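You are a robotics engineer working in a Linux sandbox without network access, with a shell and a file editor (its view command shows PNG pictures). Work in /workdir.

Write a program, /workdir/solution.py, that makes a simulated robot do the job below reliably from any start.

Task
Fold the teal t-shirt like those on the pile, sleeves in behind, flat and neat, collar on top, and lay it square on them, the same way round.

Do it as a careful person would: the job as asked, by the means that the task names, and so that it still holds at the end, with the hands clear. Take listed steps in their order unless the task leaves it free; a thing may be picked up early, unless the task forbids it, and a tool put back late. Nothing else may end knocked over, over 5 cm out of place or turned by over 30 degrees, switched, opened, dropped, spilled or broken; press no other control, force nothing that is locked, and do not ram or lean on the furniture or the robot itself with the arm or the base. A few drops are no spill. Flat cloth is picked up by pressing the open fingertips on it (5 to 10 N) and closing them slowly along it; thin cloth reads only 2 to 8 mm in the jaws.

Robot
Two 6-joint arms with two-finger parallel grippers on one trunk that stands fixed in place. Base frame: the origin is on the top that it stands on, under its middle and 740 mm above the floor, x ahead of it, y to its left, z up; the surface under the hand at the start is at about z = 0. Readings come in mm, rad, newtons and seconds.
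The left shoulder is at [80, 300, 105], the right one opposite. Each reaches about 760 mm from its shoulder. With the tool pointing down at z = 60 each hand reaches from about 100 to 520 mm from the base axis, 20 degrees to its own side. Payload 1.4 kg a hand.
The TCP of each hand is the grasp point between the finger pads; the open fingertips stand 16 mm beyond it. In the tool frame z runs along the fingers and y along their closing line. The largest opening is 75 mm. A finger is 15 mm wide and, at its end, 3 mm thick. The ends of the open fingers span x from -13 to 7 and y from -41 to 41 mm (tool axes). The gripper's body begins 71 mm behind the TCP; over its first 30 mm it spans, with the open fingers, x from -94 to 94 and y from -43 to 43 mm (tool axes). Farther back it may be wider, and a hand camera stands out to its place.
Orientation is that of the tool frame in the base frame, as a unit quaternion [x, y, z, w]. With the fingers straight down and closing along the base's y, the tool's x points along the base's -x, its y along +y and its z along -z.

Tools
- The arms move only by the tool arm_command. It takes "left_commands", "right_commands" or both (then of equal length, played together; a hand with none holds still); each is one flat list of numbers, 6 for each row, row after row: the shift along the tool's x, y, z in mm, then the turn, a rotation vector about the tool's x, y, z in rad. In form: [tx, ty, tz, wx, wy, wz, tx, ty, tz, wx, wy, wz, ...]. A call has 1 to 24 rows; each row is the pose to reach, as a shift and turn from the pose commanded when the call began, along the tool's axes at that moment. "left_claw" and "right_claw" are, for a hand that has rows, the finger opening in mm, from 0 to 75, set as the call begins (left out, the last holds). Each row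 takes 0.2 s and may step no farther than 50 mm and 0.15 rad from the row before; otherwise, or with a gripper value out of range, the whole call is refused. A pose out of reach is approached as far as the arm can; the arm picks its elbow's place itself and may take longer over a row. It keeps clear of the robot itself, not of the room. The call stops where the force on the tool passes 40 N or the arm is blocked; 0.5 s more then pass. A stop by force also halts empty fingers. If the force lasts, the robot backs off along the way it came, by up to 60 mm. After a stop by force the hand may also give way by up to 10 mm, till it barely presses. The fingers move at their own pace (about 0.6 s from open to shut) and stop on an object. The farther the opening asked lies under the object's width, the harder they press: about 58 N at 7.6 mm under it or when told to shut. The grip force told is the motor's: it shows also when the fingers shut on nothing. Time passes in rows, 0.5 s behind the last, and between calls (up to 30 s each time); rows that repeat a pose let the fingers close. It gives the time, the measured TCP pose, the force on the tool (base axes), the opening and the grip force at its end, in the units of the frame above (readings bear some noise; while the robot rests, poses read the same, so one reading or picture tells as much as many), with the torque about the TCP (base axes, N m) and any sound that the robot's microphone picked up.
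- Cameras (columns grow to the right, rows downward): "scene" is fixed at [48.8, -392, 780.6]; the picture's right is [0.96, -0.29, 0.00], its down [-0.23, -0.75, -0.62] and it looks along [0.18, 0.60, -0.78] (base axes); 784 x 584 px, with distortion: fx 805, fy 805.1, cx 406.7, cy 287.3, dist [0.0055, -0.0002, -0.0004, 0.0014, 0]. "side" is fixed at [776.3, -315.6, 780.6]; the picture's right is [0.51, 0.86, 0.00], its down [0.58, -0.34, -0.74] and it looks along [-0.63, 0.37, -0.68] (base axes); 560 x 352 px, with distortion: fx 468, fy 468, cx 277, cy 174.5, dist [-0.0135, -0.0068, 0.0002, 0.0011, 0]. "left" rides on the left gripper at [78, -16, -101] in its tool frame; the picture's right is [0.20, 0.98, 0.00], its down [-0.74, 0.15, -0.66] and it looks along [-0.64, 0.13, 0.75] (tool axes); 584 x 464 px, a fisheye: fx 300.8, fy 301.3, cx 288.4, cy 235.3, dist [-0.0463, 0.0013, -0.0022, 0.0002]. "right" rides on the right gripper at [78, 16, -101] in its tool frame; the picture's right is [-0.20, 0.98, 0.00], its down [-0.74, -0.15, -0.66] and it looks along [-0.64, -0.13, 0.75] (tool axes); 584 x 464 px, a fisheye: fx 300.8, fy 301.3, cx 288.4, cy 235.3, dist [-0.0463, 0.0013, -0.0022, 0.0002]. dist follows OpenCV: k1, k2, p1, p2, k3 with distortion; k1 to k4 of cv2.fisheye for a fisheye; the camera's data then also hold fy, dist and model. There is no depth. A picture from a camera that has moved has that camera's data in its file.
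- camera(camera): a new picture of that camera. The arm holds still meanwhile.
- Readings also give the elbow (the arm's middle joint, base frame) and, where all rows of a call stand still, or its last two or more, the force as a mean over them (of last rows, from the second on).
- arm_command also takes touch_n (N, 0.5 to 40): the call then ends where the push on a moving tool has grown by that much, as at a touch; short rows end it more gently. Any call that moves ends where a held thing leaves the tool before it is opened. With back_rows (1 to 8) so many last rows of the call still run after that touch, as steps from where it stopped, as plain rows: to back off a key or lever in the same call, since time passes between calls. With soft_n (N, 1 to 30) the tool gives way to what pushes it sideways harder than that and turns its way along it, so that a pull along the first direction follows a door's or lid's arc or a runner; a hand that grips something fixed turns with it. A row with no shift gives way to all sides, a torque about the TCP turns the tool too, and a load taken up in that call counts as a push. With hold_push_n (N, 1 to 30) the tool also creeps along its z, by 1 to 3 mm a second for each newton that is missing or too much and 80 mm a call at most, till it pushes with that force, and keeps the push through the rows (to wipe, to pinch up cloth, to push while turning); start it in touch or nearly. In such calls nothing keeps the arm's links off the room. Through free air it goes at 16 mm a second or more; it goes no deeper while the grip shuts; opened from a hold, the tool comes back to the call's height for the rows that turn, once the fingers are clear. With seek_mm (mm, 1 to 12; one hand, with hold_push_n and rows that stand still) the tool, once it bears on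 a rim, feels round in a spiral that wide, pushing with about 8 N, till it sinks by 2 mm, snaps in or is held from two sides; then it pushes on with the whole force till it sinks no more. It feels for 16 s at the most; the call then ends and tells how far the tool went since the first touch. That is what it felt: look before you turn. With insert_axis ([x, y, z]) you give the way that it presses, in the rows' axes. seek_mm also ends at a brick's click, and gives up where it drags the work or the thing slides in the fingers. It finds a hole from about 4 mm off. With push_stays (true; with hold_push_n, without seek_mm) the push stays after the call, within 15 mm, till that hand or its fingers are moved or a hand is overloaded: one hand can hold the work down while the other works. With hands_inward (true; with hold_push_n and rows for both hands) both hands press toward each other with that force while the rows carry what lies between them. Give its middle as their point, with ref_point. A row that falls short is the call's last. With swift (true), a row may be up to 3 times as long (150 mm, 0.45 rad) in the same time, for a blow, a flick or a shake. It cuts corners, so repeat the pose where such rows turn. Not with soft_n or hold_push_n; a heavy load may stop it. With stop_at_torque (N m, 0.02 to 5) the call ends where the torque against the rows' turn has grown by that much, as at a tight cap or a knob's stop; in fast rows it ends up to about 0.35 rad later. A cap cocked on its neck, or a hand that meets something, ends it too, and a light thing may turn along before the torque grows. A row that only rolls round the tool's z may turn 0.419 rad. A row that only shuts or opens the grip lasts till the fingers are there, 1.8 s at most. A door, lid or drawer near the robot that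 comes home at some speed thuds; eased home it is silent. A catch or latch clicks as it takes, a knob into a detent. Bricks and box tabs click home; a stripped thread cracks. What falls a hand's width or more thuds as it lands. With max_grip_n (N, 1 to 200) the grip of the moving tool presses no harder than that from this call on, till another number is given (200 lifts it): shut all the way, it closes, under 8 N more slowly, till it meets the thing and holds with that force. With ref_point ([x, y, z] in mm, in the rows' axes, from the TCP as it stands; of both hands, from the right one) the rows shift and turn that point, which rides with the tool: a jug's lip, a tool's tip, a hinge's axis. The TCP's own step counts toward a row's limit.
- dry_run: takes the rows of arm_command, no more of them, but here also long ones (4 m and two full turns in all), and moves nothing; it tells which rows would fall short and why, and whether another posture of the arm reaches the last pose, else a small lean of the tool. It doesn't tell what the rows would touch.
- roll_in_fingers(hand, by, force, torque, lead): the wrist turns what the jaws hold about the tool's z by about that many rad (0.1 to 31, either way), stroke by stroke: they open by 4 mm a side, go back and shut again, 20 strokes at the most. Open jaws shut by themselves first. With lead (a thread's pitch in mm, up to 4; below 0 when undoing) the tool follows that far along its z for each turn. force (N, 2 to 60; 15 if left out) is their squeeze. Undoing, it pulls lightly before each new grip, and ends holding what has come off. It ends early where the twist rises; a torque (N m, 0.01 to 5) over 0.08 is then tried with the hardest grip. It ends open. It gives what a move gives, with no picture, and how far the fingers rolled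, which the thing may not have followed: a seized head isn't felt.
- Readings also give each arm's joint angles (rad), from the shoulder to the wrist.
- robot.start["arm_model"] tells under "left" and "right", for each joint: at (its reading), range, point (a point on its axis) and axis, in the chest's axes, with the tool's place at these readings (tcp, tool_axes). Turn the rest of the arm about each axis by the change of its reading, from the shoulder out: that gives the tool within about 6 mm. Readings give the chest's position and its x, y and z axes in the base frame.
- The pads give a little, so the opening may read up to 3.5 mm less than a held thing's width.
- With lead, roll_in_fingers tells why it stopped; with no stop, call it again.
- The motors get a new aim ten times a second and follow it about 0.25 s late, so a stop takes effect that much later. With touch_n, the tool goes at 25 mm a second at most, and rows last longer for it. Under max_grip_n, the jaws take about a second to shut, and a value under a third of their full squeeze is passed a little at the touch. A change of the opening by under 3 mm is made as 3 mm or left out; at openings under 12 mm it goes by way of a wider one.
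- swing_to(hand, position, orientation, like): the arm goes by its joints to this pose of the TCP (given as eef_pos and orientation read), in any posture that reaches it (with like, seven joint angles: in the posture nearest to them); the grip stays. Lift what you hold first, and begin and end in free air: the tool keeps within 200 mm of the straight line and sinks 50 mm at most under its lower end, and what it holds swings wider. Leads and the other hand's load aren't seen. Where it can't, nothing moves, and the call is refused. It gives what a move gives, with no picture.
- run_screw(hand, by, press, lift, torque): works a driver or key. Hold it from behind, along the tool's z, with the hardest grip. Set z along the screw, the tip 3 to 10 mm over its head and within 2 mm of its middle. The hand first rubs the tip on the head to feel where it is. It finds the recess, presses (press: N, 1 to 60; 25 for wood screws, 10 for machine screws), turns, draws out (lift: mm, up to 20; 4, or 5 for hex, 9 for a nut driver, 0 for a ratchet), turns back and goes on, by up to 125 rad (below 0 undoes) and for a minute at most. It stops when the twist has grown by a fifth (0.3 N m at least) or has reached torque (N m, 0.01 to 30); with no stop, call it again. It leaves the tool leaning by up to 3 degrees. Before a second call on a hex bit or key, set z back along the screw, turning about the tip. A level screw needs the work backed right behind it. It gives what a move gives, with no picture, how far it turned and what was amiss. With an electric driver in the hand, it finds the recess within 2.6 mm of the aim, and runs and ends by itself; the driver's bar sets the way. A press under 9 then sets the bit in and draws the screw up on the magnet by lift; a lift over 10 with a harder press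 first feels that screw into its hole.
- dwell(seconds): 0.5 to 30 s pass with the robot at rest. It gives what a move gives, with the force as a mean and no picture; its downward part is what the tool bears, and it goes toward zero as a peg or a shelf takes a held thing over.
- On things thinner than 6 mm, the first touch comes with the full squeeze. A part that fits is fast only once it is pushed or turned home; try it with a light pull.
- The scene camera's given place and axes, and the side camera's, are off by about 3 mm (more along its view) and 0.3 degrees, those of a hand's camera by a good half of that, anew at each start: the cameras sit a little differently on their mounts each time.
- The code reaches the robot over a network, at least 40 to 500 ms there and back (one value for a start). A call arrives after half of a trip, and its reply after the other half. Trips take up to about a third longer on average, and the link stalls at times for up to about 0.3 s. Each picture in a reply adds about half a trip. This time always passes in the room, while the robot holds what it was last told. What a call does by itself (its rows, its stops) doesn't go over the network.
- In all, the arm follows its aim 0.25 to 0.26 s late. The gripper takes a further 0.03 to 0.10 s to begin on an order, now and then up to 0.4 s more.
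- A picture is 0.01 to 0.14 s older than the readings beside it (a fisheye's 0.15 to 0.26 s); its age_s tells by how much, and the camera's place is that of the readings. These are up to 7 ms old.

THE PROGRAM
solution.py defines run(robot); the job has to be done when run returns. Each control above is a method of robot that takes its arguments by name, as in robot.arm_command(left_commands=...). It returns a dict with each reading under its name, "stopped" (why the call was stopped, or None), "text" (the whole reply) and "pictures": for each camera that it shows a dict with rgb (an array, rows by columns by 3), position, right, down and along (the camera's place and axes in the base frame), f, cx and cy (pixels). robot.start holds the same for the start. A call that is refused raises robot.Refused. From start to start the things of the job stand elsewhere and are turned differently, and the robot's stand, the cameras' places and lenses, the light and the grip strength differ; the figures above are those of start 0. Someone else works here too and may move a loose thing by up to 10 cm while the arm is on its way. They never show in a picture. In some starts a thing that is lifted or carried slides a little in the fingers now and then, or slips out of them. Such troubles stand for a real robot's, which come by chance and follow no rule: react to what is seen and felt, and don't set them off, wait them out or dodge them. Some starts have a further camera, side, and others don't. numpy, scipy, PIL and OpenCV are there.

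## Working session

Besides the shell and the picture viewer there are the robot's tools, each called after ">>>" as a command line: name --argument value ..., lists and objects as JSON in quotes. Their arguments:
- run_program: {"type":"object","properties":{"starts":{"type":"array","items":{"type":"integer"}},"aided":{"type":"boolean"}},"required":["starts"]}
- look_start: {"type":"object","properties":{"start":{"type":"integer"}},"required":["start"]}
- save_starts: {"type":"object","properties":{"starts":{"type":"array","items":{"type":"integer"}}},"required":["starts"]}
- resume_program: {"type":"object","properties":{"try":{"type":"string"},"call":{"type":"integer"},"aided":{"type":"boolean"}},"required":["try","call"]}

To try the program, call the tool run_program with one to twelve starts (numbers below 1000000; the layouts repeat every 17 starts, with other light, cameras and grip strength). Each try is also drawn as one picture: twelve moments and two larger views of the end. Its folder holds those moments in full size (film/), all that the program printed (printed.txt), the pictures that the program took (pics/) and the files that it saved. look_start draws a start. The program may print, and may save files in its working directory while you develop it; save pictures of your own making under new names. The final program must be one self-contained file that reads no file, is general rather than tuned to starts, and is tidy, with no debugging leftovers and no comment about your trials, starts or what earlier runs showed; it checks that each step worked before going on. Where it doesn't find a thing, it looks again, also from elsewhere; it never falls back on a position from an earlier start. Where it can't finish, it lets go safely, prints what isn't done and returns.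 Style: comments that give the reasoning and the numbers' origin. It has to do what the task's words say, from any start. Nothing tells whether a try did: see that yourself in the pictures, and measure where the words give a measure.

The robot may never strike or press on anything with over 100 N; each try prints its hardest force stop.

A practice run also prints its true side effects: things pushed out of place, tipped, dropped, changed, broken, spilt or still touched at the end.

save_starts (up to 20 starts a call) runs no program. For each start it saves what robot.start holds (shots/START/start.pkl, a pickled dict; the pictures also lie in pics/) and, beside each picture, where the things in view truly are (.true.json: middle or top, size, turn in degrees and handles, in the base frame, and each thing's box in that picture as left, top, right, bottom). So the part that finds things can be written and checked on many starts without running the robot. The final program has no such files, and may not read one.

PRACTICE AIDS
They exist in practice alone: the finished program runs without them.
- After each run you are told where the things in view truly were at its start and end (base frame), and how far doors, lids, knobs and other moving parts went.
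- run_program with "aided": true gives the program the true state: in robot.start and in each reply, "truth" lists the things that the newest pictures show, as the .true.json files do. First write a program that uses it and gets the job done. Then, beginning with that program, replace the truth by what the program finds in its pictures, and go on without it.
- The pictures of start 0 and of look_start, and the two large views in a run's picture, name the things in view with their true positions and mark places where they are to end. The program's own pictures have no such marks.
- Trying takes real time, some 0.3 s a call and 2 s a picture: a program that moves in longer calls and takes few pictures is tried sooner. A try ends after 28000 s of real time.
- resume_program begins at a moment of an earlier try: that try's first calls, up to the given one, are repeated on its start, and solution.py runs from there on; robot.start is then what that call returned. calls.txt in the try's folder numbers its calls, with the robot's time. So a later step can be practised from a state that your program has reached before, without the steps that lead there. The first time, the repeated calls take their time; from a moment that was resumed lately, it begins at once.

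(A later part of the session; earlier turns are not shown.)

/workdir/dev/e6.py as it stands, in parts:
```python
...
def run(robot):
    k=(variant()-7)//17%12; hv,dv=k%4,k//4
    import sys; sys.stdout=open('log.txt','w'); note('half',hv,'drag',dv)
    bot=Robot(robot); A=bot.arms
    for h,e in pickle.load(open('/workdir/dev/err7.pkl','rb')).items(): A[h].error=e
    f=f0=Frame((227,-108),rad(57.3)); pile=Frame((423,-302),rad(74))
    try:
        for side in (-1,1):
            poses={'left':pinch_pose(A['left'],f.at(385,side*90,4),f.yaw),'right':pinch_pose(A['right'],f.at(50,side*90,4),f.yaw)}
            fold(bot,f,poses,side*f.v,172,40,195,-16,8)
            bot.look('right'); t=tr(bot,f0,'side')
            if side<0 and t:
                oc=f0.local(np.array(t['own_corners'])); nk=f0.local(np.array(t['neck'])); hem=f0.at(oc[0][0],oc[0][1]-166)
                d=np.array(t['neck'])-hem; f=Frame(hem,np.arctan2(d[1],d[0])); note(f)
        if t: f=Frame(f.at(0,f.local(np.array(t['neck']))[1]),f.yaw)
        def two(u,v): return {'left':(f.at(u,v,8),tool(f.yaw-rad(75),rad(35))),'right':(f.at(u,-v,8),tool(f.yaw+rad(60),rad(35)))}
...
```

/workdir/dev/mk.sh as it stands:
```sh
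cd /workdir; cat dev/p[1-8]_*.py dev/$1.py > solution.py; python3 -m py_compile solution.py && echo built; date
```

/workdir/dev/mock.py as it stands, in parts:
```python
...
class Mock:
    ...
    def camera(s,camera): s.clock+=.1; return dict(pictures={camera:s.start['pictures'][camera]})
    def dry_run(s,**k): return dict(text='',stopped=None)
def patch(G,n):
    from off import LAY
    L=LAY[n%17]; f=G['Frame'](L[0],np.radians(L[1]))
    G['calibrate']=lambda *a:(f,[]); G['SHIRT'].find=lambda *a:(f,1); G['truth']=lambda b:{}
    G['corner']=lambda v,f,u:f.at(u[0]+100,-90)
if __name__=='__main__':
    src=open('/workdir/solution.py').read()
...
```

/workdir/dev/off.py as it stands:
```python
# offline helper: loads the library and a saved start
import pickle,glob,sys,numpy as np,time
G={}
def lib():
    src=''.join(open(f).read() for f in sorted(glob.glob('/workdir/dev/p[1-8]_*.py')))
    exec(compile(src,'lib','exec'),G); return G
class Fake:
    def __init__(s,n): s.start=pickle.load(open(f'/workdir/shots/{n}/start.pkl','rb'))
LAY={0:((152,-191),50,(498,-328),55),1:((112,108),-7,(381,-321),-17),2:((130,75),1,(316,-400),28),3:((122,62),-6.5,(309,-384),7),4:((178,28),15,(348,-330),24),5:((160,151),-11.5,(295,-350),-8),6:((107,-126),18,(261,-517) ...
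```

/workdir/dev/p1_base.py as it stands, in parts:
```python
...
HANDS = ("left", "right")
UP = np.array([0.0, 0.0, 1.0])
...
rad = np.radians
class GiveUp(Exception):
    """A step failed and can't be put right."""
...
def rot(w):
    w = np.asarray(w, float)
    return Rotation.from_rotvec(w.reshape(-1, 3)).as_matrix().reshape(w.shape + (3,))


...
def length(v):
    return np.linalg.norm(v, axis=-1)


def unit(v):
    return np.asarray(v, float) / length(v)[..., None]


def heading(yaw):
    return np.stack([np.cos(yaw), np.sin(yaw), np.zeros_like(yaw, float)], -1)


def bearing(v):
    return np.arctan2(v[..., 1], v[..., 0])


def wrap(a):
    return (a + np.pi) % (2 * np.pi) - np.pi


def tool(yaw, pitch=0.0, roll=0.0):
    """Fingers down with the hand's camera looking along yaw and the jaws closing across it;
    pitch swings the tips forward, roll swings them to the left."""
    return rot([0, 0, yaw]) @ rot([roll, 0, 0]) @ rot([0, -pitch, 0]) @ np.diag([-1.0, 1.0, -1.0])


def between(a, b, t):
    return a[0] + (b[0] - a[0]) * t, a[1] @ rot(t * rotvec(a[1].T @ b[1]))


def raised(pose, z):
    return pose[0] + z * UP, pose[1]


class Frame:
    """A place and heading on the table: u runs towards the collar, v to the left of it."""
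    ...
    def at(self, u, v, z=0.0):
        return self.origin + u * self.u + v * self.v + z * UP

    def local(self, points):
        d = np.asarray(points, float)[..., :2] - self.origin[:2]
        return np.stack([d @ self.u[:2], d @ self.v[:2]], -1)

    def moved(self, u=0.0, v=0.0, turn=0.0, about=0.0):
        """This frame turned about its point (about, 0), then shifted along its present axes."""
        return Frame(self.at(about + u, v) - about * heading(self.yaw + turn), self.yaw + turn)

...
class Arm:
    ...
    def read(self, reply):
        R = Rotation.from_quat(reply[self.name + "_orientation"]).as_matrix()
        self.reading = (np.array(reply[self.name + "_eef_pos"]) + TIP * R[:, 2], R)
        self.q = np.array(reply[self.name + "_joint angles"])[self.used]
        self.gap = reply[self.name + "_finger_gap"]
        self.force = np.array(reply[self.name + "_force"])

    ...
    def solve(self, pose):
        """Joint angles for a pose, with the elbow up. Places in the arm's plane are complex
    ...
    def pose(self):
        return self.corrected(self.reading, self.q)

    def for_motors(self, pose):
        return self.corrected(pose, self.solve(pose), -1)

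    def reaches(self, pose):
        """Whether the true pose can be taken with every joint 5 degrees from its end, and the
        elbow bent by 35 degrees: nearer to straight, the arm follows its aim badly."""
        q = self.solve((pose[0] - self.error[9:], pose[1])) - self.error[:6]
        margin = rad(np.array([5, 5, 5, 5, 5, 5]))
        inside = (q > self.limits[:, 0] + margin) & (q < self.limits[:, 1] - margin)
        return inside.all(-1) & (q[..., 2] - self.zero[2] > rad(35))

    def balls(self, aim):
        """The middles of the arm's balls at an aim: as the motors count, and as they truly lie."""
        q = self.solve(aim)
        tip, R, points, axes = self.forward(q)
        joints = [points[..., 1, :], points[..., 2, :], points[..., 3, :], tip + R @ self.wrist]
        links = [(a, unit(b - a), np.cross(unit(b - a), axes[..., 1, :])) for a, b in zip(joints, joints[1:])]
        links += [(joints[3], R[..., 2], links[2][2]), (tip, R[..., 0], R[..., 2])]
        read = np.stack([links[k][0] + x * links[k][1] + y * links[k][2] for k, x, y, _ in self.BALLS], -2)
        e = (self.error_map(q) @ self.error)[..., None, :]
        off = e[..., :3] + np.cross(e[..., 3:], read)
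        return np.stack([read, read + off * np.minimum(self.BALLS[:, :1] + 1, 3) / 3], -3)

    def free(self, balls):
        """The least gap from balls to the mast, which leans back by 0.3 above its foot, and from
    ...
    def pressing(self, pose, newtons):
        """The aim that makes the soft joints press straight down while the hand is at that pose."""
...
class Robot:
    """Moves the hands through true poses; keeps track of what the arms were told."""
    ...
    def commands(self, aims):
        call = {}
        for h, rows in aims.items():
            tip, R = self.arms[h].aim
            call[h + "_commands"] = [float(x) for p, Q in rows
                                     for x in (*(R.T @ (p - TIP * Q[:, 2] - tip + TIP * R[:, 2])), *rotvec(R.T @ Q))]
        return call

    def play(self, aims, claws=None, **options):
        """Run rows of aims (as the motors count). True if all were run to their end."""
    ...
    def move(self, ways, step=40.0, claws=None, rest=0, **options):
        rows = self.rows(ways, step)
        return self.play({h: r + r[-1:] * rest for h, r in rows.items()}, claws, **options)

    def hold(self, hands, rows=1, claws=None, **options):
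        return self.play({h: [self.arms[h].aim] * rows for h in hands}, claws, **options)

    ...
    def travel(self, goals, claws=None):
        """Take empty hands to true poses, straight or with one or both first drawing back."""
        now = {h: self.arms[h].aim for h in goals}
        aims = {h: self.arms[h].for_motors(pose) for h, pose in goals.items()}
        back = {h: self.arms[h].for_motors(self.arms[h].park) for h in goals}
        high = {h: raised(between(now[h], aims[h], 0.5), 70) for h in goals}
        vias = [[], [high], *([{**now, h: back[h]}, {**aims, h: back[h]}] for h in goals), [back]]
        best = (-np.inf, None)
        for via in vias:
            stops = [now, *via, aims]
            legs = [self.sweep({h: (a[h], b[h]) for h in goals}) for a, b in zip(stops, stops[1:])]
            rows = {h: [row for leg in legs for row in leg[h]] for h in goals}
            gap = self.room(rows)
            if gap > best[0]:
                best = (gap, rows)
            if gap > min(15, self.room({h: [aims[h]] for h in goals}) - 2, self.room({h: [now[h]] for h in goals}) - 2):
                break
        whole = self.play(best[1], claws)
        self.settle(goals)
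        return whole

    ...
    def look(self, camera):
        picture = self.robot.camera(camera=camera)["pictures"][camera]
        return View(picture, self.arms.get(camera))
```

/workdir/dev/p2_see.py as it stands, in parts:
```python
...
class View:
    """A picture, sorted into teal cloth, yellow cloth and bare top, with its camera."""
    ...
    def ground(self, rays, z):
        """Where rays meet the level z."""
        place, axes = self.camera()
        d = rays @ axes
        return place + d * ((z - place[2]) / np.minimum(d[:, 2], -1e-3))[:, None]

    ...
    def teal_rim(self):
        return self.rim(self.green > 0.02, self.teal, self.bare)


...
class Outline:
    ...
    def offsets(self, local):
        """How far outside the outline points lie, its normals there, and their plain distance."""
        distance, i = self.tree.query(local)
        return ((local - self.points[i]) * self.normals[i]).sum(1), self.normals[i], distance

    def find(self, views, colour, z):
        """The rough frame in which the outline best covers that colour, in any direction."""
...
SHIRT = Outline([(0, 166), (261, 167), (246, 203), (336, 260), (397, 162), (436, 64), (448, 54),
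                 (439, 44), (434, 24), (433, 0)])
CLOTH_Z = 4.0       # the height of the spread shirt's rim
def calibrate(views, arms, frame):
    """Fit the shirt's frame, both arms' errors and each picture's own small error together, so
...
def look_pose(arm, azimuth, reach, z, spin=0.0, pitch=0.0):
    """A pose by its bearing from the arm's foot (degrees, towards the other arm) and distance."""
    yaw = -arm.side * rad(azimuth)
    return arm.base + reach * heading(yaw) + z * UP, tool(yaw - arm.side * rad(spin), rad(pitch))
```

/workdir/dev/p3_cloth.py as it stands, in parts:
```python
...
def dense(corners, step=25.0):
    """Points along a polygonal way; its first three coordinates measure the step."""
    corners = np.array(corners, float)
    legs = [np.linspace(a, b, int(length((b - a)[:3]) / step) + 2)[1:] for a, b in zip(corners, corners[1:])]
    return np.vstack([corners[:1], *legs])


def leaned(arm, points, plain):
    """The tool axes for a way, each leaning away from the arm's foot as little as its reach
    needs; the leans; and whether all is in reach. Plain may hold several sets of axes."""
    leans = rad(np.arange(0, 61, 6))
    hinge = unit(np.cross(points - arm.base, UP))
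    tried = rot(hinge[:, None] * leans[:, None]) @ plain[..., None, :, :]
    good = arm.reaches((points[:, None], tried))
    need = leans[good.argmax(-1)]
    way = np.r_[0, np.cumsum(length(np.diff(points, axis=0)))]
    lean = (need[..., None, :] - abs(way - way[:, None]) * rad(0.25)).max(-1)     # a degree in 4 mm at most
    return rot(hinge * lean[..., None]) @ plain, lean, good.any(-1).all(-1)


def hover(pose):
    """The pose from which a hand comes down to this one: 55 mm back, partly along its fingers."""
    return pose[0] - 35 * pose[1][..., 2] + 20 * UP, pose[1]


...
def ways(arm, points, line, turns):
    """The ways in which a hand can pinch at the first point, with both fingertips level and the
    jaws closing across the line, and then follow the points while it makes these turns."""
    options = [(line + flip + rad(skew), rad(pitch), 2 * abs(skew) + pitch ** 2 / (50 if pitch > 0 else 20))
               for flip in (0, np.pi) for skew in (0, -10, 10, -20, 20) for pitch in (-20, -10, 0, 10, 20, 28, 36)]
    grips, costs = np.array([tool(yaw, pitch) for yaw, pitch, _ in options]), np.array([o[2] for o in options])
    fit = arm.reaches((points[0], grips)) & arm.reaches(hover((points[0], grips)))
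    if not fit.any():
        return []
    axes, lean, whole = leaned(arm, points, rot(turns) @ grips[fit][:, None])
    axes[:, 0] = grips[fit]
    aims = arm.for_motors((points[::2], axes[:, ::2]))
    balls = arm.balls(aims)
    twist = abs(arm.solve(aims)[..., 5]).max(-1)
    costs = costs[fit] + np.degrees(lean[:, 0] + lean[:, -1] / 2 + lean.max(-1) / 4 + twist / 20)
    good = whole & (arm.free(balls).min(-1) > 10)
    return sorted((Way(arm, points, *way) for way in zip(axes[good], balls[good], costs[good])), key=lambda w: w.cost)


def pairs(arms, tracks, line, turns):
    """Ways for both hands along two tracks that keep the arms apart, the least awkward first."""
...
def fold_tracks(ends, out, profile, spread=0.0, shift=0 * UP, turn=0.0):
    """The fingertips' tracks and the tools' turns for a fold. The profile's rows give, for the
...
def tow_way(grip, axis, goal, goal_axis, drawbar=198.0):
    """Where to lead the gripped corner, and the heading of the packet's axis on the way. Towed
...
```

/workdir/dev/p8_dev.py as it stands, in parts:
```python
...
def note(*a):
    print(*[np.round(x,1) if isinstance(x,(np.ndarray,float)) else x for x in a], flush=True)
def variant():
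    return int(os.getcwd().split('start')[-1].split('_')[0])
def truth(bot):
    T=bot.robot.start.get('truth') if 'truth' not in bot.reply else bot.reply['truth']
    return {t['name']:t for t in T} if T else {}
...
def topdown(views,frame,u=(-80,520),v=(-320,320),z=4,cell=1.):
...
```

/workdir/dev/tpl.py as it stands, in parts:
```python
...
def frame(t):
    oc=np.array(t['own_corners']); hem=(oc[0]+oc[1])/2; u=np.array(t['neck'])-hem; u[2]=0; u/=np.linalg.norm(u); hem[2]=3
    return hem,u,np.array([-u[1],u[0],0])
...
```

View /workdir/dev/v.png

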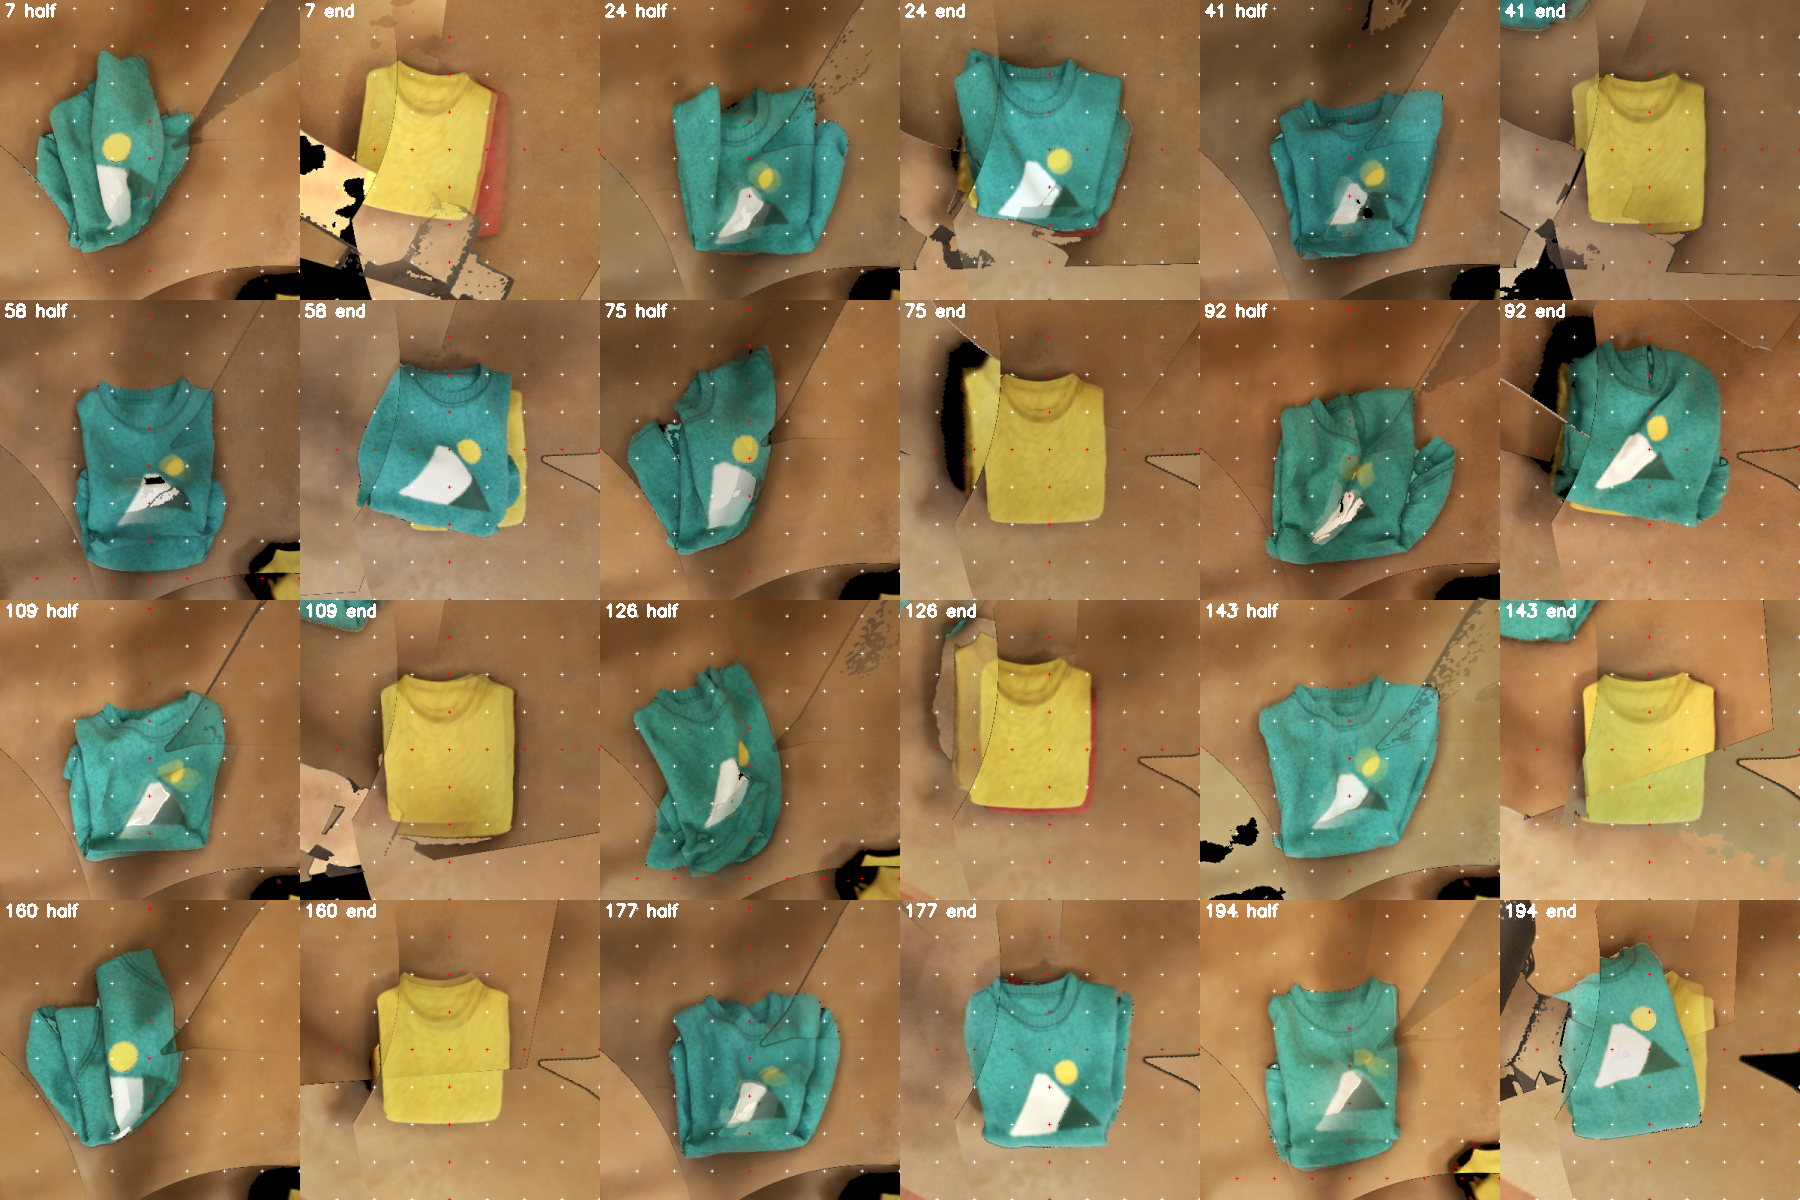

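```bash
cd /workdir/dev; cat > e9.py <<'EOF'


LAY={0:((152,-191),50,(498,-328),55),1:((112,108),-7,(381,-321),-17),2:((130,75),1,(316,-400),28),3:((122,62),-6.5,(309,-384),7),4:((178,28),15,(348,-330),24),5:((160,151),-11.5,(295,-350),-8),6:((107,-126),18,(261,-517),-26),7:((226,-108),57,(423,-302),74),8:((165,82),2,(352,-386),22),9:((156,14),18,(365,-392),-10),10:((108,-17),11.5,(287,-400),-28),11:((160,0),17,(299,-408),14),12:((151,-200),56,(421,-280),66),13:((161,-45),40,(475,-335),77),14:((174,164),-20,(318,-377),-8),15:((159,132),-19,(271,-352),25),16:((156,22),-12,(338,-437),5)}
def tr(bot,f,tag=''):
    t=truth(bot).get('teal t-shirt')
    if not t: return
    note('   own',tag,f.local(np.array(t['own_corners'])).round().astype(int).tolist(),'z',[int(c[2]) for c in t['own_corners']],'neck',f.local(np.array(t['neck'])).round().astype(int),'top',t['top_z'],'open',t['lies_open'])
    return t
def keep(name,views): pickle.dump([(v.picture,v.camera()) for v in views],open(name+'.pkl','wb'))
def approach(bot,plans,opening):
    for n,plan in zip(range(6),plans):
        bot.travel({w.arm.name:hover(w.poses[0]) for w in plan},claws={w.arm.name:opening for w in plan})
        d=bot.robot.dry_run(**bot.commands({w.arm.name:[w.arm.for_motors(p) for p in w.poses[::len(w.poses)//24+1]] for w in plan}))
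        note(' plan',[(w.arm.name,round(w.cost),w.poses[0][0].round().tolist(),round(np.degrees(bearing(-w.poses[0][1][:,0]))),round(np.degrees(np.arccos(min(1,-w.poses[0][1][2,2]))))) for w in plan],d['text'][:200])
        if 'fall short' not in d['text']: return plan
    raise GiveUp('no plan')
def pinch(bot,plan,n=7):
    P={w.arm.name:w.poses[0] for w in plan}
    rows=bot.rows({h:[raised(P[h],18),raised(P[h],7)] for h in P},20)
    for h in P:
        goal=bot.arms[h].pressing(P[h],n); rows[h]+=[between(rows[h][-1],goal,t) for t in (.35,.7,1)]
    bot.play(rows); bot.hold(P,1,claws={h:0 for h in P})
    note('   shut',[(h,(bot.arms[h].pose[0]-P[h][0]).round().tolist(),bot.arms[h].gap,bot.arms[h].force[2]) for h in P])
def fold(bot,ends,out,profile,opening,tag,**k):
    note(tag); plan=approach(bot,pairs(bot.arms,*fold_tracks(ends,out,profile,**k)),opening)
    pinch(bot,plan)
    bot.move({w.arm.name:w.poses[1:-2] for w in plan},step=30)
    note('   down',[(w.arm.name,(w.arm.pose[0]-w.poses[-3][0]).round().tolist(),w.arm.gap) for w in plan],bot.reply['clock'])
    bot.hold(HANDS,1,claws={h:25 for h in HANDS}); bot.move({w.arm.name:w.poses[-2:] for w in plan},step=30)
def vantage(arm,point,z=215,back=45,spin=0):
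    yaw=bearing(point-arm.base)+spin; p=(point*[1,1,0]+z*UP-back*heading(yaw))[None]
    return p[0],leaned(arm,p,tool(yaw)[None])[0][0]
def survey(bot,f,u,spread=110):
    A=bot.arms; c=f.at(u,0); views=[]
    for h in HANDS:
        o=[k for k in HANDS if k!=h][0]
        bot.travel({h:vantage(A[h],c),o:A[o].park},claws={k:0 for k in HANDS}); views.append(bot.look(h))
    return views
def rim_points(views,z): return np.vstack([v.ground(v.teal_rim(),z) for v in views])
def align(points,frame,keep):
    for tol in (20,15,10,7,5,5):
        p=frame.local(points); p=p[keep(*p.T)]; miss,n,d=SHIRT.offsets(p); w=1/(1+(d/tol)**2)**2
        J=np.c_[n,(p[:,0]-330)*n[:,1]-p[:,1]*n[:,0]]
        s=np.linalg.solve(J.T@(J*w[:,None])+np.diag([1,1,1e4]),J.T@(w*miss)); frame=frame.moved(*s,about=330)
    return frame,float(np.mean(d<8))
def edge(points,f,axis,at,span,window=45):
    p=f.local(points); x,y=p[:,1-axis],p[:,axis]; ok=(x>span[0])&(x<span[1])&(abs(y-at)<window)
    if ok.sum()<15: return at,0.
    x,y=x[ok]-np.mean(span),y[ok]; c=np.array([np.median(y),0]); J=np.c_[np.ones(len(x)),x]
    for tol in (15,8,5,5):
        w=1/(1+((y-J@c)/tol)**2)**2; c=np.linalg.solve(J.T@(J*w[:,None])+np.diag([0,1e3]),J.T@(w*y))
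    return c[0],np.arctan(c[1])*(1 if axis else -1)
def packet(points,f,near):
    for it in range(2):
        n,a=edge(points,f,0,near,(-70,70)); r,b=edge(points,f,1,-95,(near+25,near+195)); l,c=edge(points,f,1,95,(near+25,near+195)); far,_=edge(points,f,0,435,(-80,80))
        g=f.moved(0,(l+r)/2,(a+1.5*b+1.5*c)/4,about=near+114); near=n
        if it==0: f=g
    note('   packet',f,'near %.0f far %.0f right %.0f left %.0f'%(n,far,r,l),np.degrees([a,b,c]))
    return Frame(g.at(n+114,0),g.yaw),(l-r)/2
def under(z,H,inward,end,z0,tilt,back=None):
    back=inward if back is None else back
    return [(0,z,0,0),(0,28,0,0),(-inward,H,0,0),(-back,H,0,1),(-back+35,H-25,0,1),(end-15,z0+15,tilt*.9,1),(end,z0,tilt,1)]
def tow(bot,g,half,pile,lift=66,depth=22,opening=55,phi=None,step=30):
    a=bot.arms['right']; phi=wrap(bearing(g.origin-pile.origin)-(pile.yaw+g.yaw)/2) if phi is None else phi
    phi=np.clip(phi,rad(40),rad(140)); r=half/np.sin(phi); corner=abs(half/np.tan(phi))>80
    r-=depth if corner else depth/np.sin(phi); normal=phi if corner else np.pi/2
    grip=g.origin-r*heading(g.yaw+phi); goal=pile.origin-(r-5)*heading(pile.yaw+phi); run=80*heading(pile.yaw+phi)
    hitch,P,back=tow_way(grip,g.yaw+phi,goal+run,pile.yaw+phi,190); note('tow phi',np.degrees(phi),'hitch',np.degrees(hitch))
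    W=dense([np.r_[P[0]+10*UP,0],np.r_[P[0]+30*UP,0]]+[np.r_[p+UP*z,b-back[0]] for p,b,z in list(zip(P,back,np.minimum(lift,30+np.arange(41)*6)))[2::2]]+[np.r_[goal+run/3+min(lift,66)*UP,back[-1]-back[0]],np.r_[goal+56*UP,back[-1]-back[0]]],40)
    way,=approach(bot,([w] for w in ways(a,W[:,:3],g.yaw+normal+np.pi/2,W[:,3:]*UP)),opening)
    pinch(bot,[way]); togo=length(W[:,:2]-goal[:2]); i=int(np.argmax(togo<215)); j=int(np.argmax(togo<110))
    L=bot.arms['left']; target=pile.origin+150*heading(pile.yaw+phi); p=L.base+unit(target-L.base)*min(length(target-L.base)-260,400)+190*UP
    bot.travel({'left':(p,tool(bearing(target-L.base)+rad(25),rad(10)))},claws={'left':0})
    for n,(s,e) in enumerate(((1,i),(i,j),(j,None))):
        bot.move({'right':way.poses[s:e]},step=step); views=[bot.look(c) for c in ['left','right']+bot.fixed]; tr(bot,pile,'tow'); keep('tow%d'%n,views)
        cv2.imwrite('tow%d.png'%n,topdown(views,pile,(-200,300),(-150,350),40))
    note('   end',(a.pose[0]-way.poses[-1][0]).round(),a.gap)
    bot.hold(['right'],1,claws={'right':28}); bot.move({'right':[raised(way.poses[-1],60)]})
    views=[]
    for spin,b in ((0,45),(rad(60),30)):
        bot.travel({'right':vantage(a,pile.origin,235,b,spin),'left':L.park},claws={'right':0}); views.append(bot.look('right'))
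    keep('end',views); tr(bot,pile,'end'); cv2.imwrite('end.png',topdown(views,pile,(-200,200),(-200,200),55))
    e,h=packet(rim_points(views,52),pile.moved(-329),215); note('RESULT',pile.local(e.origin),np.degrees(e.yaw-pile.yaw),2*h,bot.reply['clock'])
STAGE={7:(300,0,74),3:(290,-10,7),4:(310,30,28),1:(330,-30,-12)}
def run(robot):
    n=variant(); k=n//17%3; L=LAY[n%17]; pile=Frame(L[2],rad(L[3]))
    import sys; sys.stdout=open('log.txt','w'); note('variant',k)
    bot=Robot(robot); A=bot.arms
    views=[View(robot.start['pictures'][c],A.get(c)) for c in robot.start['pictures']]
    for a in [(15,330,125,35),(55,170,130,-35),(30,400,100,10,20)]:
        bot.travel({h:look_pose(A[h],*a) for h in HANDS},claws={h:0 for h in HANDS}); views+=[bot.look(h) for h in HANDS]
    f,sc=SHIRT.find(views,'teal',CLOTH_Z); f,sh=calibrate(views,A,f); note(f,bot.reply['clock'])
    pickle.dump({h:A[h].error for h in HANDS},open('err.pkl','wb'))
    try:
        S=STAGE[n%17]; g=Frame(S[:2],rad(S[2])).moved(-315)
        fold(bot,[f.at(210,110),f.at(210,-110)],-f.u,under(4,190,60,0,14,40,180),40,'half',spread=3,shift=g.at(210,0)-f.at(210,0),turn=g.yaw-f.yaw)
        f=g.moved(-15); near=210; v=(80,80,76)[k]
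        for s in (-1,1):
            views=survey(bot,f,320); P=rim_points(views,9); keep('s%d'%(s>0),views)
            f,share=align(P,f,lambda u,v:(u>near+25)&(v>(-55 if s>0 else -999))); near,a=edge(P,f,0,near,(-60,140)); note('  seen',f,share,'near',near,np.degrees(a),'right',edge(P,f,1,-95,(near+25,near+195)) if s>0 else ''); tr(bot,f)
            cv2.imwrite('s%d.png'%(s>0),topdown(views,f,(130,530),(-280,280),10))
            H=(168,150,168)[k]; inward=(190,170,160)[k]; end=-14 if s>0 else (-14,10,10)[k]
            fold(bot,[f.at(near+30,s*v),f.at(385,s*v)],s*f.v,under(6,H,inward,end,14 if s<0 else 18,0),60,'side')
            if s<0 and k: f=f.moved(0,-12)
        views=survey(bot,f,320); keep('half',views); tr(bot,f,'half'); cv2.imwrite('half.png',topdown(views,f,(130,530),(-200,200),15))
        g,half=packet(rim_points(views,12),f,near); pickle.dump((g.origin,g.yaw,half),open('g.pkl','wb'))
        tow(bot,g,half,pile,lift=(66,80,58)[k])
    except GiveUp as e: note('gave up',e)
EOF
python3 - <<'EOF'
import re
s=open('/workdir/dev/mock.py').read()
s=s.replace("    G['corner']=lambda v,f,u:f.at(u[0]+100,-90)\n","    G['align']=lambda p,f,k:(f,1.); G['edge']=lambda p,f,axis,at,*a,**k:(at,0.)\n")
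open('/workdir/dev/mock.py','w').write(s)
EOF
sh mk.sh e9; time python3 mock.py 7 24 41 3 20 37 4 21 38 1 18 35; cat /tmp/m_start1/log.txt
```

```text
built
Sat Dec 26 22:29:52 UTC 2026
7 clock 85 calls 39 []
24 clock 85 calls 39 []
41 clock 85 calls 39 []
3 clock 95 calls 40 []
20 clock 89 calls 40 []
37 clock 89 calls 40 []
4 clock 93 calls 40 []
21 clock 92 calls 40 []
38 clock 92 calls 40 []
1 clock 94 calls 41 []
18 clock 89 calls 40 []
35 clock 91 calls 40 []
variant 0
(112, 108, -7.0 deg) 6.3
half
 plan [('left', 10, [334.0, 192.0, 4.0], -97, 10), ('right', 7, [307.0, -27.0, 4.0], 83, 10)] 
   shut [('left', [-10.0, 3.0, -12.0], 4.0, np.float64(0.6)), ('right', [-8.0, -7.0, -16.0], 4.0, np.float64(0.0))]
   down [('left', [-0.0, 0.0, -0.0], 4.0), ('right', [-0.0, -0.0, -0.0], 4.0)] 18.2
  seen (7, 39, -12.0 deg) 1.0 near 210 0.0 right 
side
 plan [('left', 19, [225.0, -90.0, 6.0], -12, 28), ('right', 20, [367.0, -120.0, 6.0], -12, 10)] 
   shut [('left', [-9.0, 12.0, -23.0], 4.0, np.float64(0.6)), ('right', [-1.0, -6.0, -15.0], 4.0, np.float64(0.0))]
   down [('left', [-0.0, 0.0, -0.0], 4.0), ('right', [0.0, 0.0, -0.0], 4.0)] 43.3
  seen (7, 39, -12.0 deg) 1.0 near 210 0.0 right (-95, 0.0)
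side
 plan [('left', 20, [259.0, 67.0, 6.0], -12, 28), ('right', 58, [400.0, 37.0, 6.0], 8, 28)] 
   shut [('left', [-12.0, 10.0, -16.0], 4.0, np.float64(0.6)), ('right', [-13.0, -10.0, -29.0], 4.0, np.float64(0.0))]
   down [('left', [-0.0, 0.0, -0.0], 4.0), ('right', [-0.0, -0.0, -0.0], 4.0)] 64.4
   packet (7, 39, -12.0 deg) near 210 far 435 right -95 left 95 [0. 0. 0.]
tow phi 115.5 hitch 15.8
 plan [('right', 2, [343.0, -107.0, 10.0], -12, 0)] 
   shut [('right', [-4.0, -7.0, -14.0], 4.0, np.float64(0.0))]
   end [-0.  0. -0.] 4.0
   packet (66, -225, -17.0 deg) near 215 far 435 right -95 left 95 [0. 0. 0.]
RESULT [0. 0.] 0.0 190.0 94.4MOCK: out of reach right [ 473. -413.  105.] 11 [-12.  48.  41.  90.  90. -36.] ['run760', 'tow731', 'move280', 'play255']
MOCK: out of reach right [ 469. -396.  131.] 6 [-10.  43.  44.  89.  90. -31.] ['run760', 'tow734', 'travel321', 'play255']
MOCK: out of reach right [ 473. -413.  105.] 11 [-12.  48.  41.  90.  90. -36.] ['run760', 'tow731', 'move280', 'play255']
MOCK: out of reach right [ 469. -396.  131.] 6 [-10.  43.  44.  89.  90. -31.] ['run760', 'tow734', 'travel321', 'play255']
MOCK: out of reach right [ 473. -413.  105.] 11 [-12.  48.  41.  90.  90. -36.] ['run760', 'tow731', 'move280', 'play255']
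MOCK: out of reach right [ 469. -396.  131.] 6 [-10.  43.  44.  89.  90. -31.] ['run760', 'tow734', 'travel321', 'play255']
MOCK: out of reach left [306.  44. 208.] 13 [42. 23. 57. 91. 87. 23.] ['run758', 'survey690', 'travel321', 'play255']
MOCK: out of reach left [313.  85. 200.] 9 [36. 19. 64. 90. 87. 22.] ['run758', 'survey690', 'travel321', 'play255']
MOCK: out of reach left [303.  52. 206.] 19 [42. 23. 57. 92. 89. 23.] ['run760', 'tow726', 'travel321', 'play255']
MOCK: out of reach left [322.  91. 200.] 14 [35. 21. 62. 91. 89. 20.] ['run760', 'tow734', 'travel321', 'play255']
MOCK: out of reach left [326. 106. 197.] 11 [33. 20. 64. 90. 89. 19.] ['run760', 'tow734', 'travel321', 'play255']
MOCK: out of reach left [317.  33. 185.] 4 [41. 27. 57. 89. 86. 27.] ['run758', 'survey690', 'travel321', 'play255']
MOCK: out of reach left [287. 234. 167.] 5 [12.  6. 90. 89. 90. 22.] ['run758', 'survey690', 'travel321', 'play255']
MOCK: out of reach left [296. 202. 172.] 7 [19.  9. 85. 90. 90. 23.] ['run760', 'tow726', 'travel321', 'play255']
MOCK: out of reach left [303. 241. 168.] 5 [11.  8. 86. 89. 91. 19.] ['run760', 'tow734', 'travel321', 'play255']
MOCK: out of reach left [303. 246. 168.] 4 [10.  8. 87. 89. 91. 18.] ['run760', 'tow734', 'travel321', 'play255']
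MOCK: out of reach left [317.  30. 185.] 6 [41. 28. 56. 89. 86. 28.] ['run758', 'survey690', 'travel321', 'play255']
MOCK: out of reach left [287. 232. 167.] 5 [12.  6. 90. 89. 90. 22.] ['run758', 'survey690', 'travel321', 'play255']
MOCK: out of reach left [296. 200. 172.] 7 [19.  9. 85. 90. 90. 23.] ['run760', 'tow726', 'travel321', 'play255']
MOCK: out of reach left [303. 240. 168.] 6 [11.  9. 86. 89. 91. 19.] ['run760', 'tow734', 'travel321', 'play255']
MOCK: out of reach left [303. 245. 168.] 4 [10.  8. 87. 89. 91. 18.] ['run760', 'tow734', 'travel321', 'play255']
MOCK: out of reach right [323. -83. 226.] 20 [37. 20. 56. 92. 88. 14.] ['run756', 'fold678', 'approach665', 'travel321', 'play255']
MOCK: out of reach right [331. -83. 209.] 9 [36. 21. 59. 90. 88. 16.] ['run756', 'fold679', 'pinch675', 'play255']
MOCK: out of reach right [331. -83. 209.] 9 [36. 21. 59. 90. 88. 16.] ['run756', 'fold679', 'pinch675', 'hold283', 'play255']
MOCK: out of reach right [324. -84. 226.] 27 [36. 21. 54. 94. 87. 16.] ['run756', 'fold680', 'move280', 'play255']
MOCK: out of reach right [324. -84. 226.] 27 [36. 21. 54. 94. 87. 16.] ['run756', 'fold682', 'hold283', 'play255']
MOCK: out of reach right [320. -87. 241.] 46 [36. 22. 49. 98. 87. 16.] ['run756', 'fold682', 'move280', 'play255']
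MOCK: out of reach right [ 333. -124.  256.] 55 [ 29.  21.  47. 100.  86.   9.] ['run752', 'survey690', 'travel321', 'play255']
MOCK: out of reach right [ 330. -109.  258.] 53 [ 32.  21.  46. 100.  86.   7.] ['run752', 'survey690', 'travel321', 'play255']
MOCK: out of reach right [347. -94. 237.] 31 [33. 24. 48. 95. 88. 12.] ['run756', 'fold678', 'approach665', 'travel321', 'play255']
MOCK: out of reach right [349. -85. 220.] 6 [35. 22. 55. 89. 89. 14.] ['run756', 'fold679', 'pinch675', 'play255']
MOCK: out of reach right [349. -85. 220.] 6 [35. 22. 55. 89. 89. 14.] ['run756', 'fold679', 'pinch675', 'hold283', 'play255']
MOCK: out of reach right [355. -81. 243.] 32 [34. 26. 43. 95. 89. 14.] ['run756', 'fold680', 'move280', 'play255']
MOCK: out of reach right [355. -81. 243.] 32 [34. 26. 43. 95. 89. 14.] ['run756', 'fold682', 'hold283', 'play255']
MOCK: out of reach right [357. -82. 258.] 68 [ 34.  32.  30. 103.  88.  14.] ['run756', 'fold682', 'move280', 'play255']
MOCK: out of reach right [ 375. -121.  264.] 113 [ 28.  39.  14. 114.  88.   9.] ['run758', 'survey690', 'travel321', 'play255']
MOCK: out of reach right [ 370. -106.  265.] 108 [ 31.  39.  14. 113.  89.   7.] ['run758', 'survey690', 'travel321', 'play255']
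MOCK: out of reach right [ 376. -107.  242.] 74 [ 29.  34.  29. 104.  89.  13.] ['run760', 'tow723', 'approach665', 'travel321', 'play255']
MOCK: out of reach right [ 375. -108.  223.] 37 [29. 29. 44. 96. 89. 15.] ['run760', 'tow724', 'pinch675', 'play255']
MOCK: out of reach right [ 375. -108.  223.] 37 [29. 29. 44. 96. 89. 15.] ['run760', 'tow724', 'pinch675', 'hold283', 'play255']
MOCK: out of reach right [ 373. -107.  239.] 62 [ 29.  32.  35. 102.  88.  15.] ['run760', 'tow728', 'move280', 'play255']
MOCK: out of reach right [ 379. -114.  240.] 66 [ 28.  33.  33. 103.  88.  13.] ['run760', 'tow728', 'move280', 'play255']
MOCK: out of reach right [ 384. -125.  239.] 64 [ 26.  32.  34. 102.  87.  12.] ['run760', 'tow728', 'move280', 'play255']
MOCK: out of reach right [ 384. -125.  239.] 64 [ 26.  32.  34. 102.  87.  12.] ['run760', 'tow731', 'hold283', 'play255']
MOCK: out of reach right [ 379. -129.  268.] 113 [ 25.  39.  14. 115.  87.  12.] ['run760', 'tow731', 'move280', 'play255']
MOCK: out of reach right [ 368. -124.  285.] 112 [ 27.  37.  14. 115.  88.  13.] ['run760', 'tow734', 'travel321', 'play255']
MOCK: out of reach right [ 373. -142.  281.] 116 [ 26.  36.  14. 115.  89.   4.] ['run760', 'tow734', 'travel321', 'play255']

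real	1m1.525s
user	0m58.291s
sys	0m5.196s
```

```bash
cd /workdir/dev; python3 - <<'EOF'
s=open('p1_base.py').read()
s=s.replace('''        high = {h: raised(between(now[h], aims[h], 0.5), 70) for h in goals}
''','''        high = {h: self.arms[h].eased(raised(between(now[h], aims[h], 0.5), 70)) for h in goals}
''')
s=s.replace('''    def balls(self, aim):''','''    def leaned(self, points, plain):
        """The tool axes for a way, each leaning away from the arm's foot as little as its reach
        needs; the leans; and whether all is in reach. Plain may hold several sets of axes."""
        leans = rad(np.arange(0, 61, 6))
        hinge = unit(np.cross(points - self.base, UP))
        tried = rot(hinge[:, None] * leans[:, None]) @ plain[..., None, :, :]
        good = self.reaches((points[:, None], tried))
        need = leans[good.argmax(-1)]
        way = np.r_[0, np.cumsum(length(np.diff(points, axis=0)))]
        lean = (need[..., None, :] - abs(way - way[:, None]) * rad(0.25)).max(-1)     # a degree in 4 mm at most
        return rot(hinge * lean[..., None]) @ plain, lean, good.any(-1).all(-1)

    def eased(self, pose):
        return pose[0], self.leaned(pose[0][None], pose[1][None])[0][0]

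    def balls(self, aim):''')
open('p1_base.py','w').write(s)
s=open('p3_cloth.py').read()
i=s.index('def leaned'); j=s.index('def hover')
s=s[:i]+s[j:]
s=s.replace('leaned(arm, points, rot(turns)','arm.leaned(points, rot(turns)')
open('p3_cloth.py','w').write(s)
s=open('e9.py').read()
s=s.replace("p=(point*[1,1,0]+z*UP-back*heading(yaw))[None]\n    return p[0],leaned(arm,p,tool(yaw)[None])[0][0]","return arm.eased((point*[1,1,0]+z*UP-back*heading(yaw),tool(yaw)))")
s=s.replace("[raised(way.poses[-1],60)]","[a.eased(raised(way.poses[-1],60))]").replace("(p,tool(bearing(target-L.base)+rad(25),rad(10)))","L.eased((p,tool(bearing(target-L.base)+rad(25),rad(10))))")
open('e9.py','w').write(s)
EOF
sh mk.sh e9; time python3 mock.py 7 3 4 1 2>&1 | head -30; python3 - <<'EOF'
import sys; sys.path.insert(0,'/workdir/dev')
from off import *
globals().update(lib())
A=Robot(Fake(4)).arms; a=A['left']
print(np.degrees(a.limits).round())
for z in (150,200,250,300):
    print(z,[int(np.degrees(a.leaned((a.base+[r,0,z])[None],tool(0.)[None])[1][0])) for r in (150,200,250,300,350,400,450,500,550)])
EOF
```

```text
built
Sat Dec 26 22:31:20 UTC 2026
7 clock 85 calls 39 []
3 clock 96 calls 40 []
4 clock 93 calls 40 []
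1 clock 94 calls 41 []
[[-148.  173.]
 [ -88.  118.]
 [   2.  175.]
 [ -88.   88.]
 [   2.  178.]
 [-118.  118.]]
150 [12, 6, 6, 6, 12, 12, 24, 29, 42]
200 [29, 18, 18, 18, 18, 24, 29, 42, 48]
250 [42, 29, 29, 29, 29, 29, 42, 48, 54]
300 [48, 42, 42, 36, 36, 42, 48, 54, 59]
real	0m22.648s
user	0m20.593s
sys	0m2.945s
```

```bash
cd /workdir/dev; python3 - <<'EOF'
s=open('e9.py').read()
i=s.index('def vantage'); j=s.index('def survey')
s=s[:i]+'''def vantage(arm,point,z=190,spin=0):
    yaw=bearing(point-arm.base)+spin; p=point*[1,1,0]+z*UP
    for _ in range(3):
        pose=arm.eased((p,tool(yaw))); eye=p+pose[1]@[78,-16*arm.side,-117]; ray=pose[1]@[-.3,0,1]
        p=p+(point-eye-ray*(point[2]-eye[2])/ray[2])
    return arm.eased((p,tool(yaw)))
'''+s[j:]
s=s.replace("for spin,b in ((0,45),(rad(60),30)):","for spin in (0,rad(80)):").replace("vantage(a,pile.origin,235,b,spin)","vantage(a,pile.origin+55*UP,230,spin)")
open('e9.py','w').write(s)
EOF
sh mk.sh e9; time python3 mock.py 7 3 4 1 2>&1 | head -30
```

```text
built
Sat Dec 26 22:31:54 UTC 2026
MOCK: out of reach right [ 251. -404.  195.] 16 [-25.  -1.  89.  92.  90. -20.] ['run765', 'tow739', 'travel336', 'play270']
MOCK: out of reach right [ 249. -404.  198.] 19 [-24.  -2.  90.  92.  90. -26.] ['run765', 'tow739', 'travel336', 'play270']
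7 clock 86 calls 39 []
3 clock 96 calls 40 []
4 clock 93 calls 40 []
1 clock 94 calls 41 []
real	0m22.289s
user	0m21.236s
sys	0m1.947s
```

```bash
cd /workdir/dev; cat > /tmp/dbg.py <<'EOF'
import sys; sys.path.insert(0,'/workdir/dev')
from off import *
globals().update(lib()); src=open('/workdir/dev/e9.py').read(); exec(src,G); vantage=G['vantage']
for n in (7,3,4,1):
  A=Robot(Fake(n)).arms; a=A['right']
  for spin in (0,80):
    p=vantage(a,np.r_[LAY[n][2],55.],230,rad(spin)); print(n,spin,p[0].round(),a.reaches(p),np.degrees(a.solve(a.for_motors(p))).round())
EOF
python3 /tmp/dbg.py
```

```text
7 0 [ 327. -314.  230.] True [-3. -8. 85. 79. 90. -2.]
7 80 [ 360. -314.  230.] True [  8.  -9.  90.  76.  94. -73.]
3 0 [ 153. -342.  230.] False [-23. -19.  91. 108.  90.  -4.]
3 80 [ 199. -362.  230.] False [ -8. -16.  89. 107.  90. -70.]
4 0 [ 222. -328.  230.] True [ -8. -33. 101.  82.  91.  -3.]
4 80 [ 284. -335.  230.] True [  7. -23.  99.  81.  96. -69.]
1 0 [ 284. -327.  230.] True [ -6. -16.  91.  81.  90.  -2.]
1 80 [ 317. -329.  230.] True [  6. -17.  95.  78.  95. -71.]
```

```bash
cd /workdir/dev; cat >> p2_see.py <<'EOF'


def vantage(arm, points, lowest=130):
    """The pose from which a hand's camera looks most steeply down on all these points. The camera
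    sits at (78, -16 on the left hand, -117) from the fingertips; it sees from 1 degree before the
    tool's axis up to the shut fingers, and 45 degrees to each side."""
    toward = bearing(points.mean(0) - arm.base)
    reach, aside, z, lean, spin = (a.ravel() for a in np.meshgrid(
        np.arange(150, 560, 30), rad(np.arange(-24, 25, 8)), lowest + np.arange(0, 100, 30),
        rad(np.arange(0, 37, 9)), rad(np.arange(-90, 91, 30))))
    out = heading(toward + aside)
    tips = arm.base + reach[:, None] * out + z[:, None] * UP
    R = rot(lean[:, None] * np.cross(out, UP)) @ rot((toward + aside + spin)[:, None] * UP) @ tool(0.0)
    eye = np.array([78, -16 * arm.side, -117])
    rays = points - (tips + R @ eye)[:, None]
    x, y, ahead = np.moveaxis(rays @ R, -1, 0)
    beside, behind = eye[1] - eye[0] * y / np.minimum(x, -1), eye[2] - eye[0] * ahead / np.minimum(x, -1)
    seen = (x < -0.02 * ahead) & (abs(y) < ahead) & ((behind > 15) | (abs(beside) > 20 - 0.8 * behind) & (behind > -50))
    score = (seen * (1 - unit(rays)[..., 2])).mean(1) - 0.02 * abs(spin)
    order = np.argsort(-score * arm.reaches((tips, R)))[:200]
    best = order[np.argmax(arm.free(arm.balls((tips[order], R[order]))) > 20)]
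    return tips[best], R[best]
EOF
python3 - <<'EOF'
s=open('/workdir/dev/e9.py').read()
i=s.index('def vantage'); j=s.index('def survey')
s=s[:i]+s[j:]
s=s.replace("vantage(A[h],c)","vantage(A[h],np.array([f.at(u+a,b,10) for a in (-125,0,125) for b in (-spread,0,spread)]))")
s=s.replace("for spin in (0,rad(80)):","for side in (-1,1):").replace("vantage(a,pile.origin+55*UP,230,spin)","vantage(a,np.array([pile.at(x,y,52) for x,y in ((-125,-105),(125,105),(0,0),(125*side,-105*side),(125*side,0),(0,-105*side))]),150)")
s=s.replace("views=survey(bot,f,320); P=","views=survey(bot,f,320,170); P=")
open('/workdir/dev/e9.py','w').write(s)
EOF
cat > /tmp/dbg.py <<'EOF'
import sys; sys.path.insert(0,'/workdir/dev')
from off import *
globals().update(lib())
for n in (7,3,4,1,6,0):
  A=Robot(Fake(n)).arms; a=A['right']; pile=Frame(LAY[n][2],rad(LAY[n][3]))
  for side in (-1,1):
    t=time.time(); p=vantage(a,np.array([pile.at(x,y,52) for x,y in ((-125,-105),(125,105),(0,0),(125*side,-105*side),(125*side,0),(0,-105*side))]),150); print(n,side,p[0].round(),a.reaches(p),np.degrees(a.solve(a.for_motors(p))).round(),round(time.time()-t,2))
EOF
python3 /tmp/dbg.py; sh mk.sh e9; time python3 mock.py 7 3 4 1 2>&1 | head -30
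```

```text
7 -1 [ 338. -411.  240.] True [-13.  -8.  86.  76.  94. -52.] 0.06
7 1 [ 389. -277.  210.] True [ 4.  9. 71. 82. 90. -0.] 0.05
3 -1 [ 240. -297.  210.] True [-17. -33. 108.  80.  82.  44.] 0.05
3 1 [ 284. -386.  210.] True [-27. -11.  91.  82.  88.  25.] 0.05
4 -1 [ 294. -249.  210.] True [  2. -14.  95.  82.  87.  50.] 0.05
4 1 [ 328. -335.  210.] True [-13.  -5.  86.  81.  88.  25.] 0.05
1 -1 [ 323. -240.  240.] True [ -0. -18.  96.  76.  84.  78.] 0.05
1 1 [ 360. -314.  240.] True [-14. -12.  92.  74.  85.  80.] 0.05
6 -1 [ 274. -409.  210.] True [-38. -14.  95.  82.  87.  50.] 0.05
6 1 [ 253. -530.  210.] True [-55.   2.  80.  81.  89.  26.] 0.05
0 -1 [ 409. -388.  210.] True [ -8.  11.  70.  81.  92. -54.] 0.05
0 1 [ 450. -311.  240.] True [-2. 17. 55. 80. 90.  0.] 0.05
built
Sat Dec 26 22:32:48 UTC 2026
7 clock 90 calls 39 []
3 clock 101 calls 41 []
4 clock 88 calls 39 []
1 clock 95 calls 41 []
real	0m21.676s
user	0m20.598s
sys	0m1.902s
```

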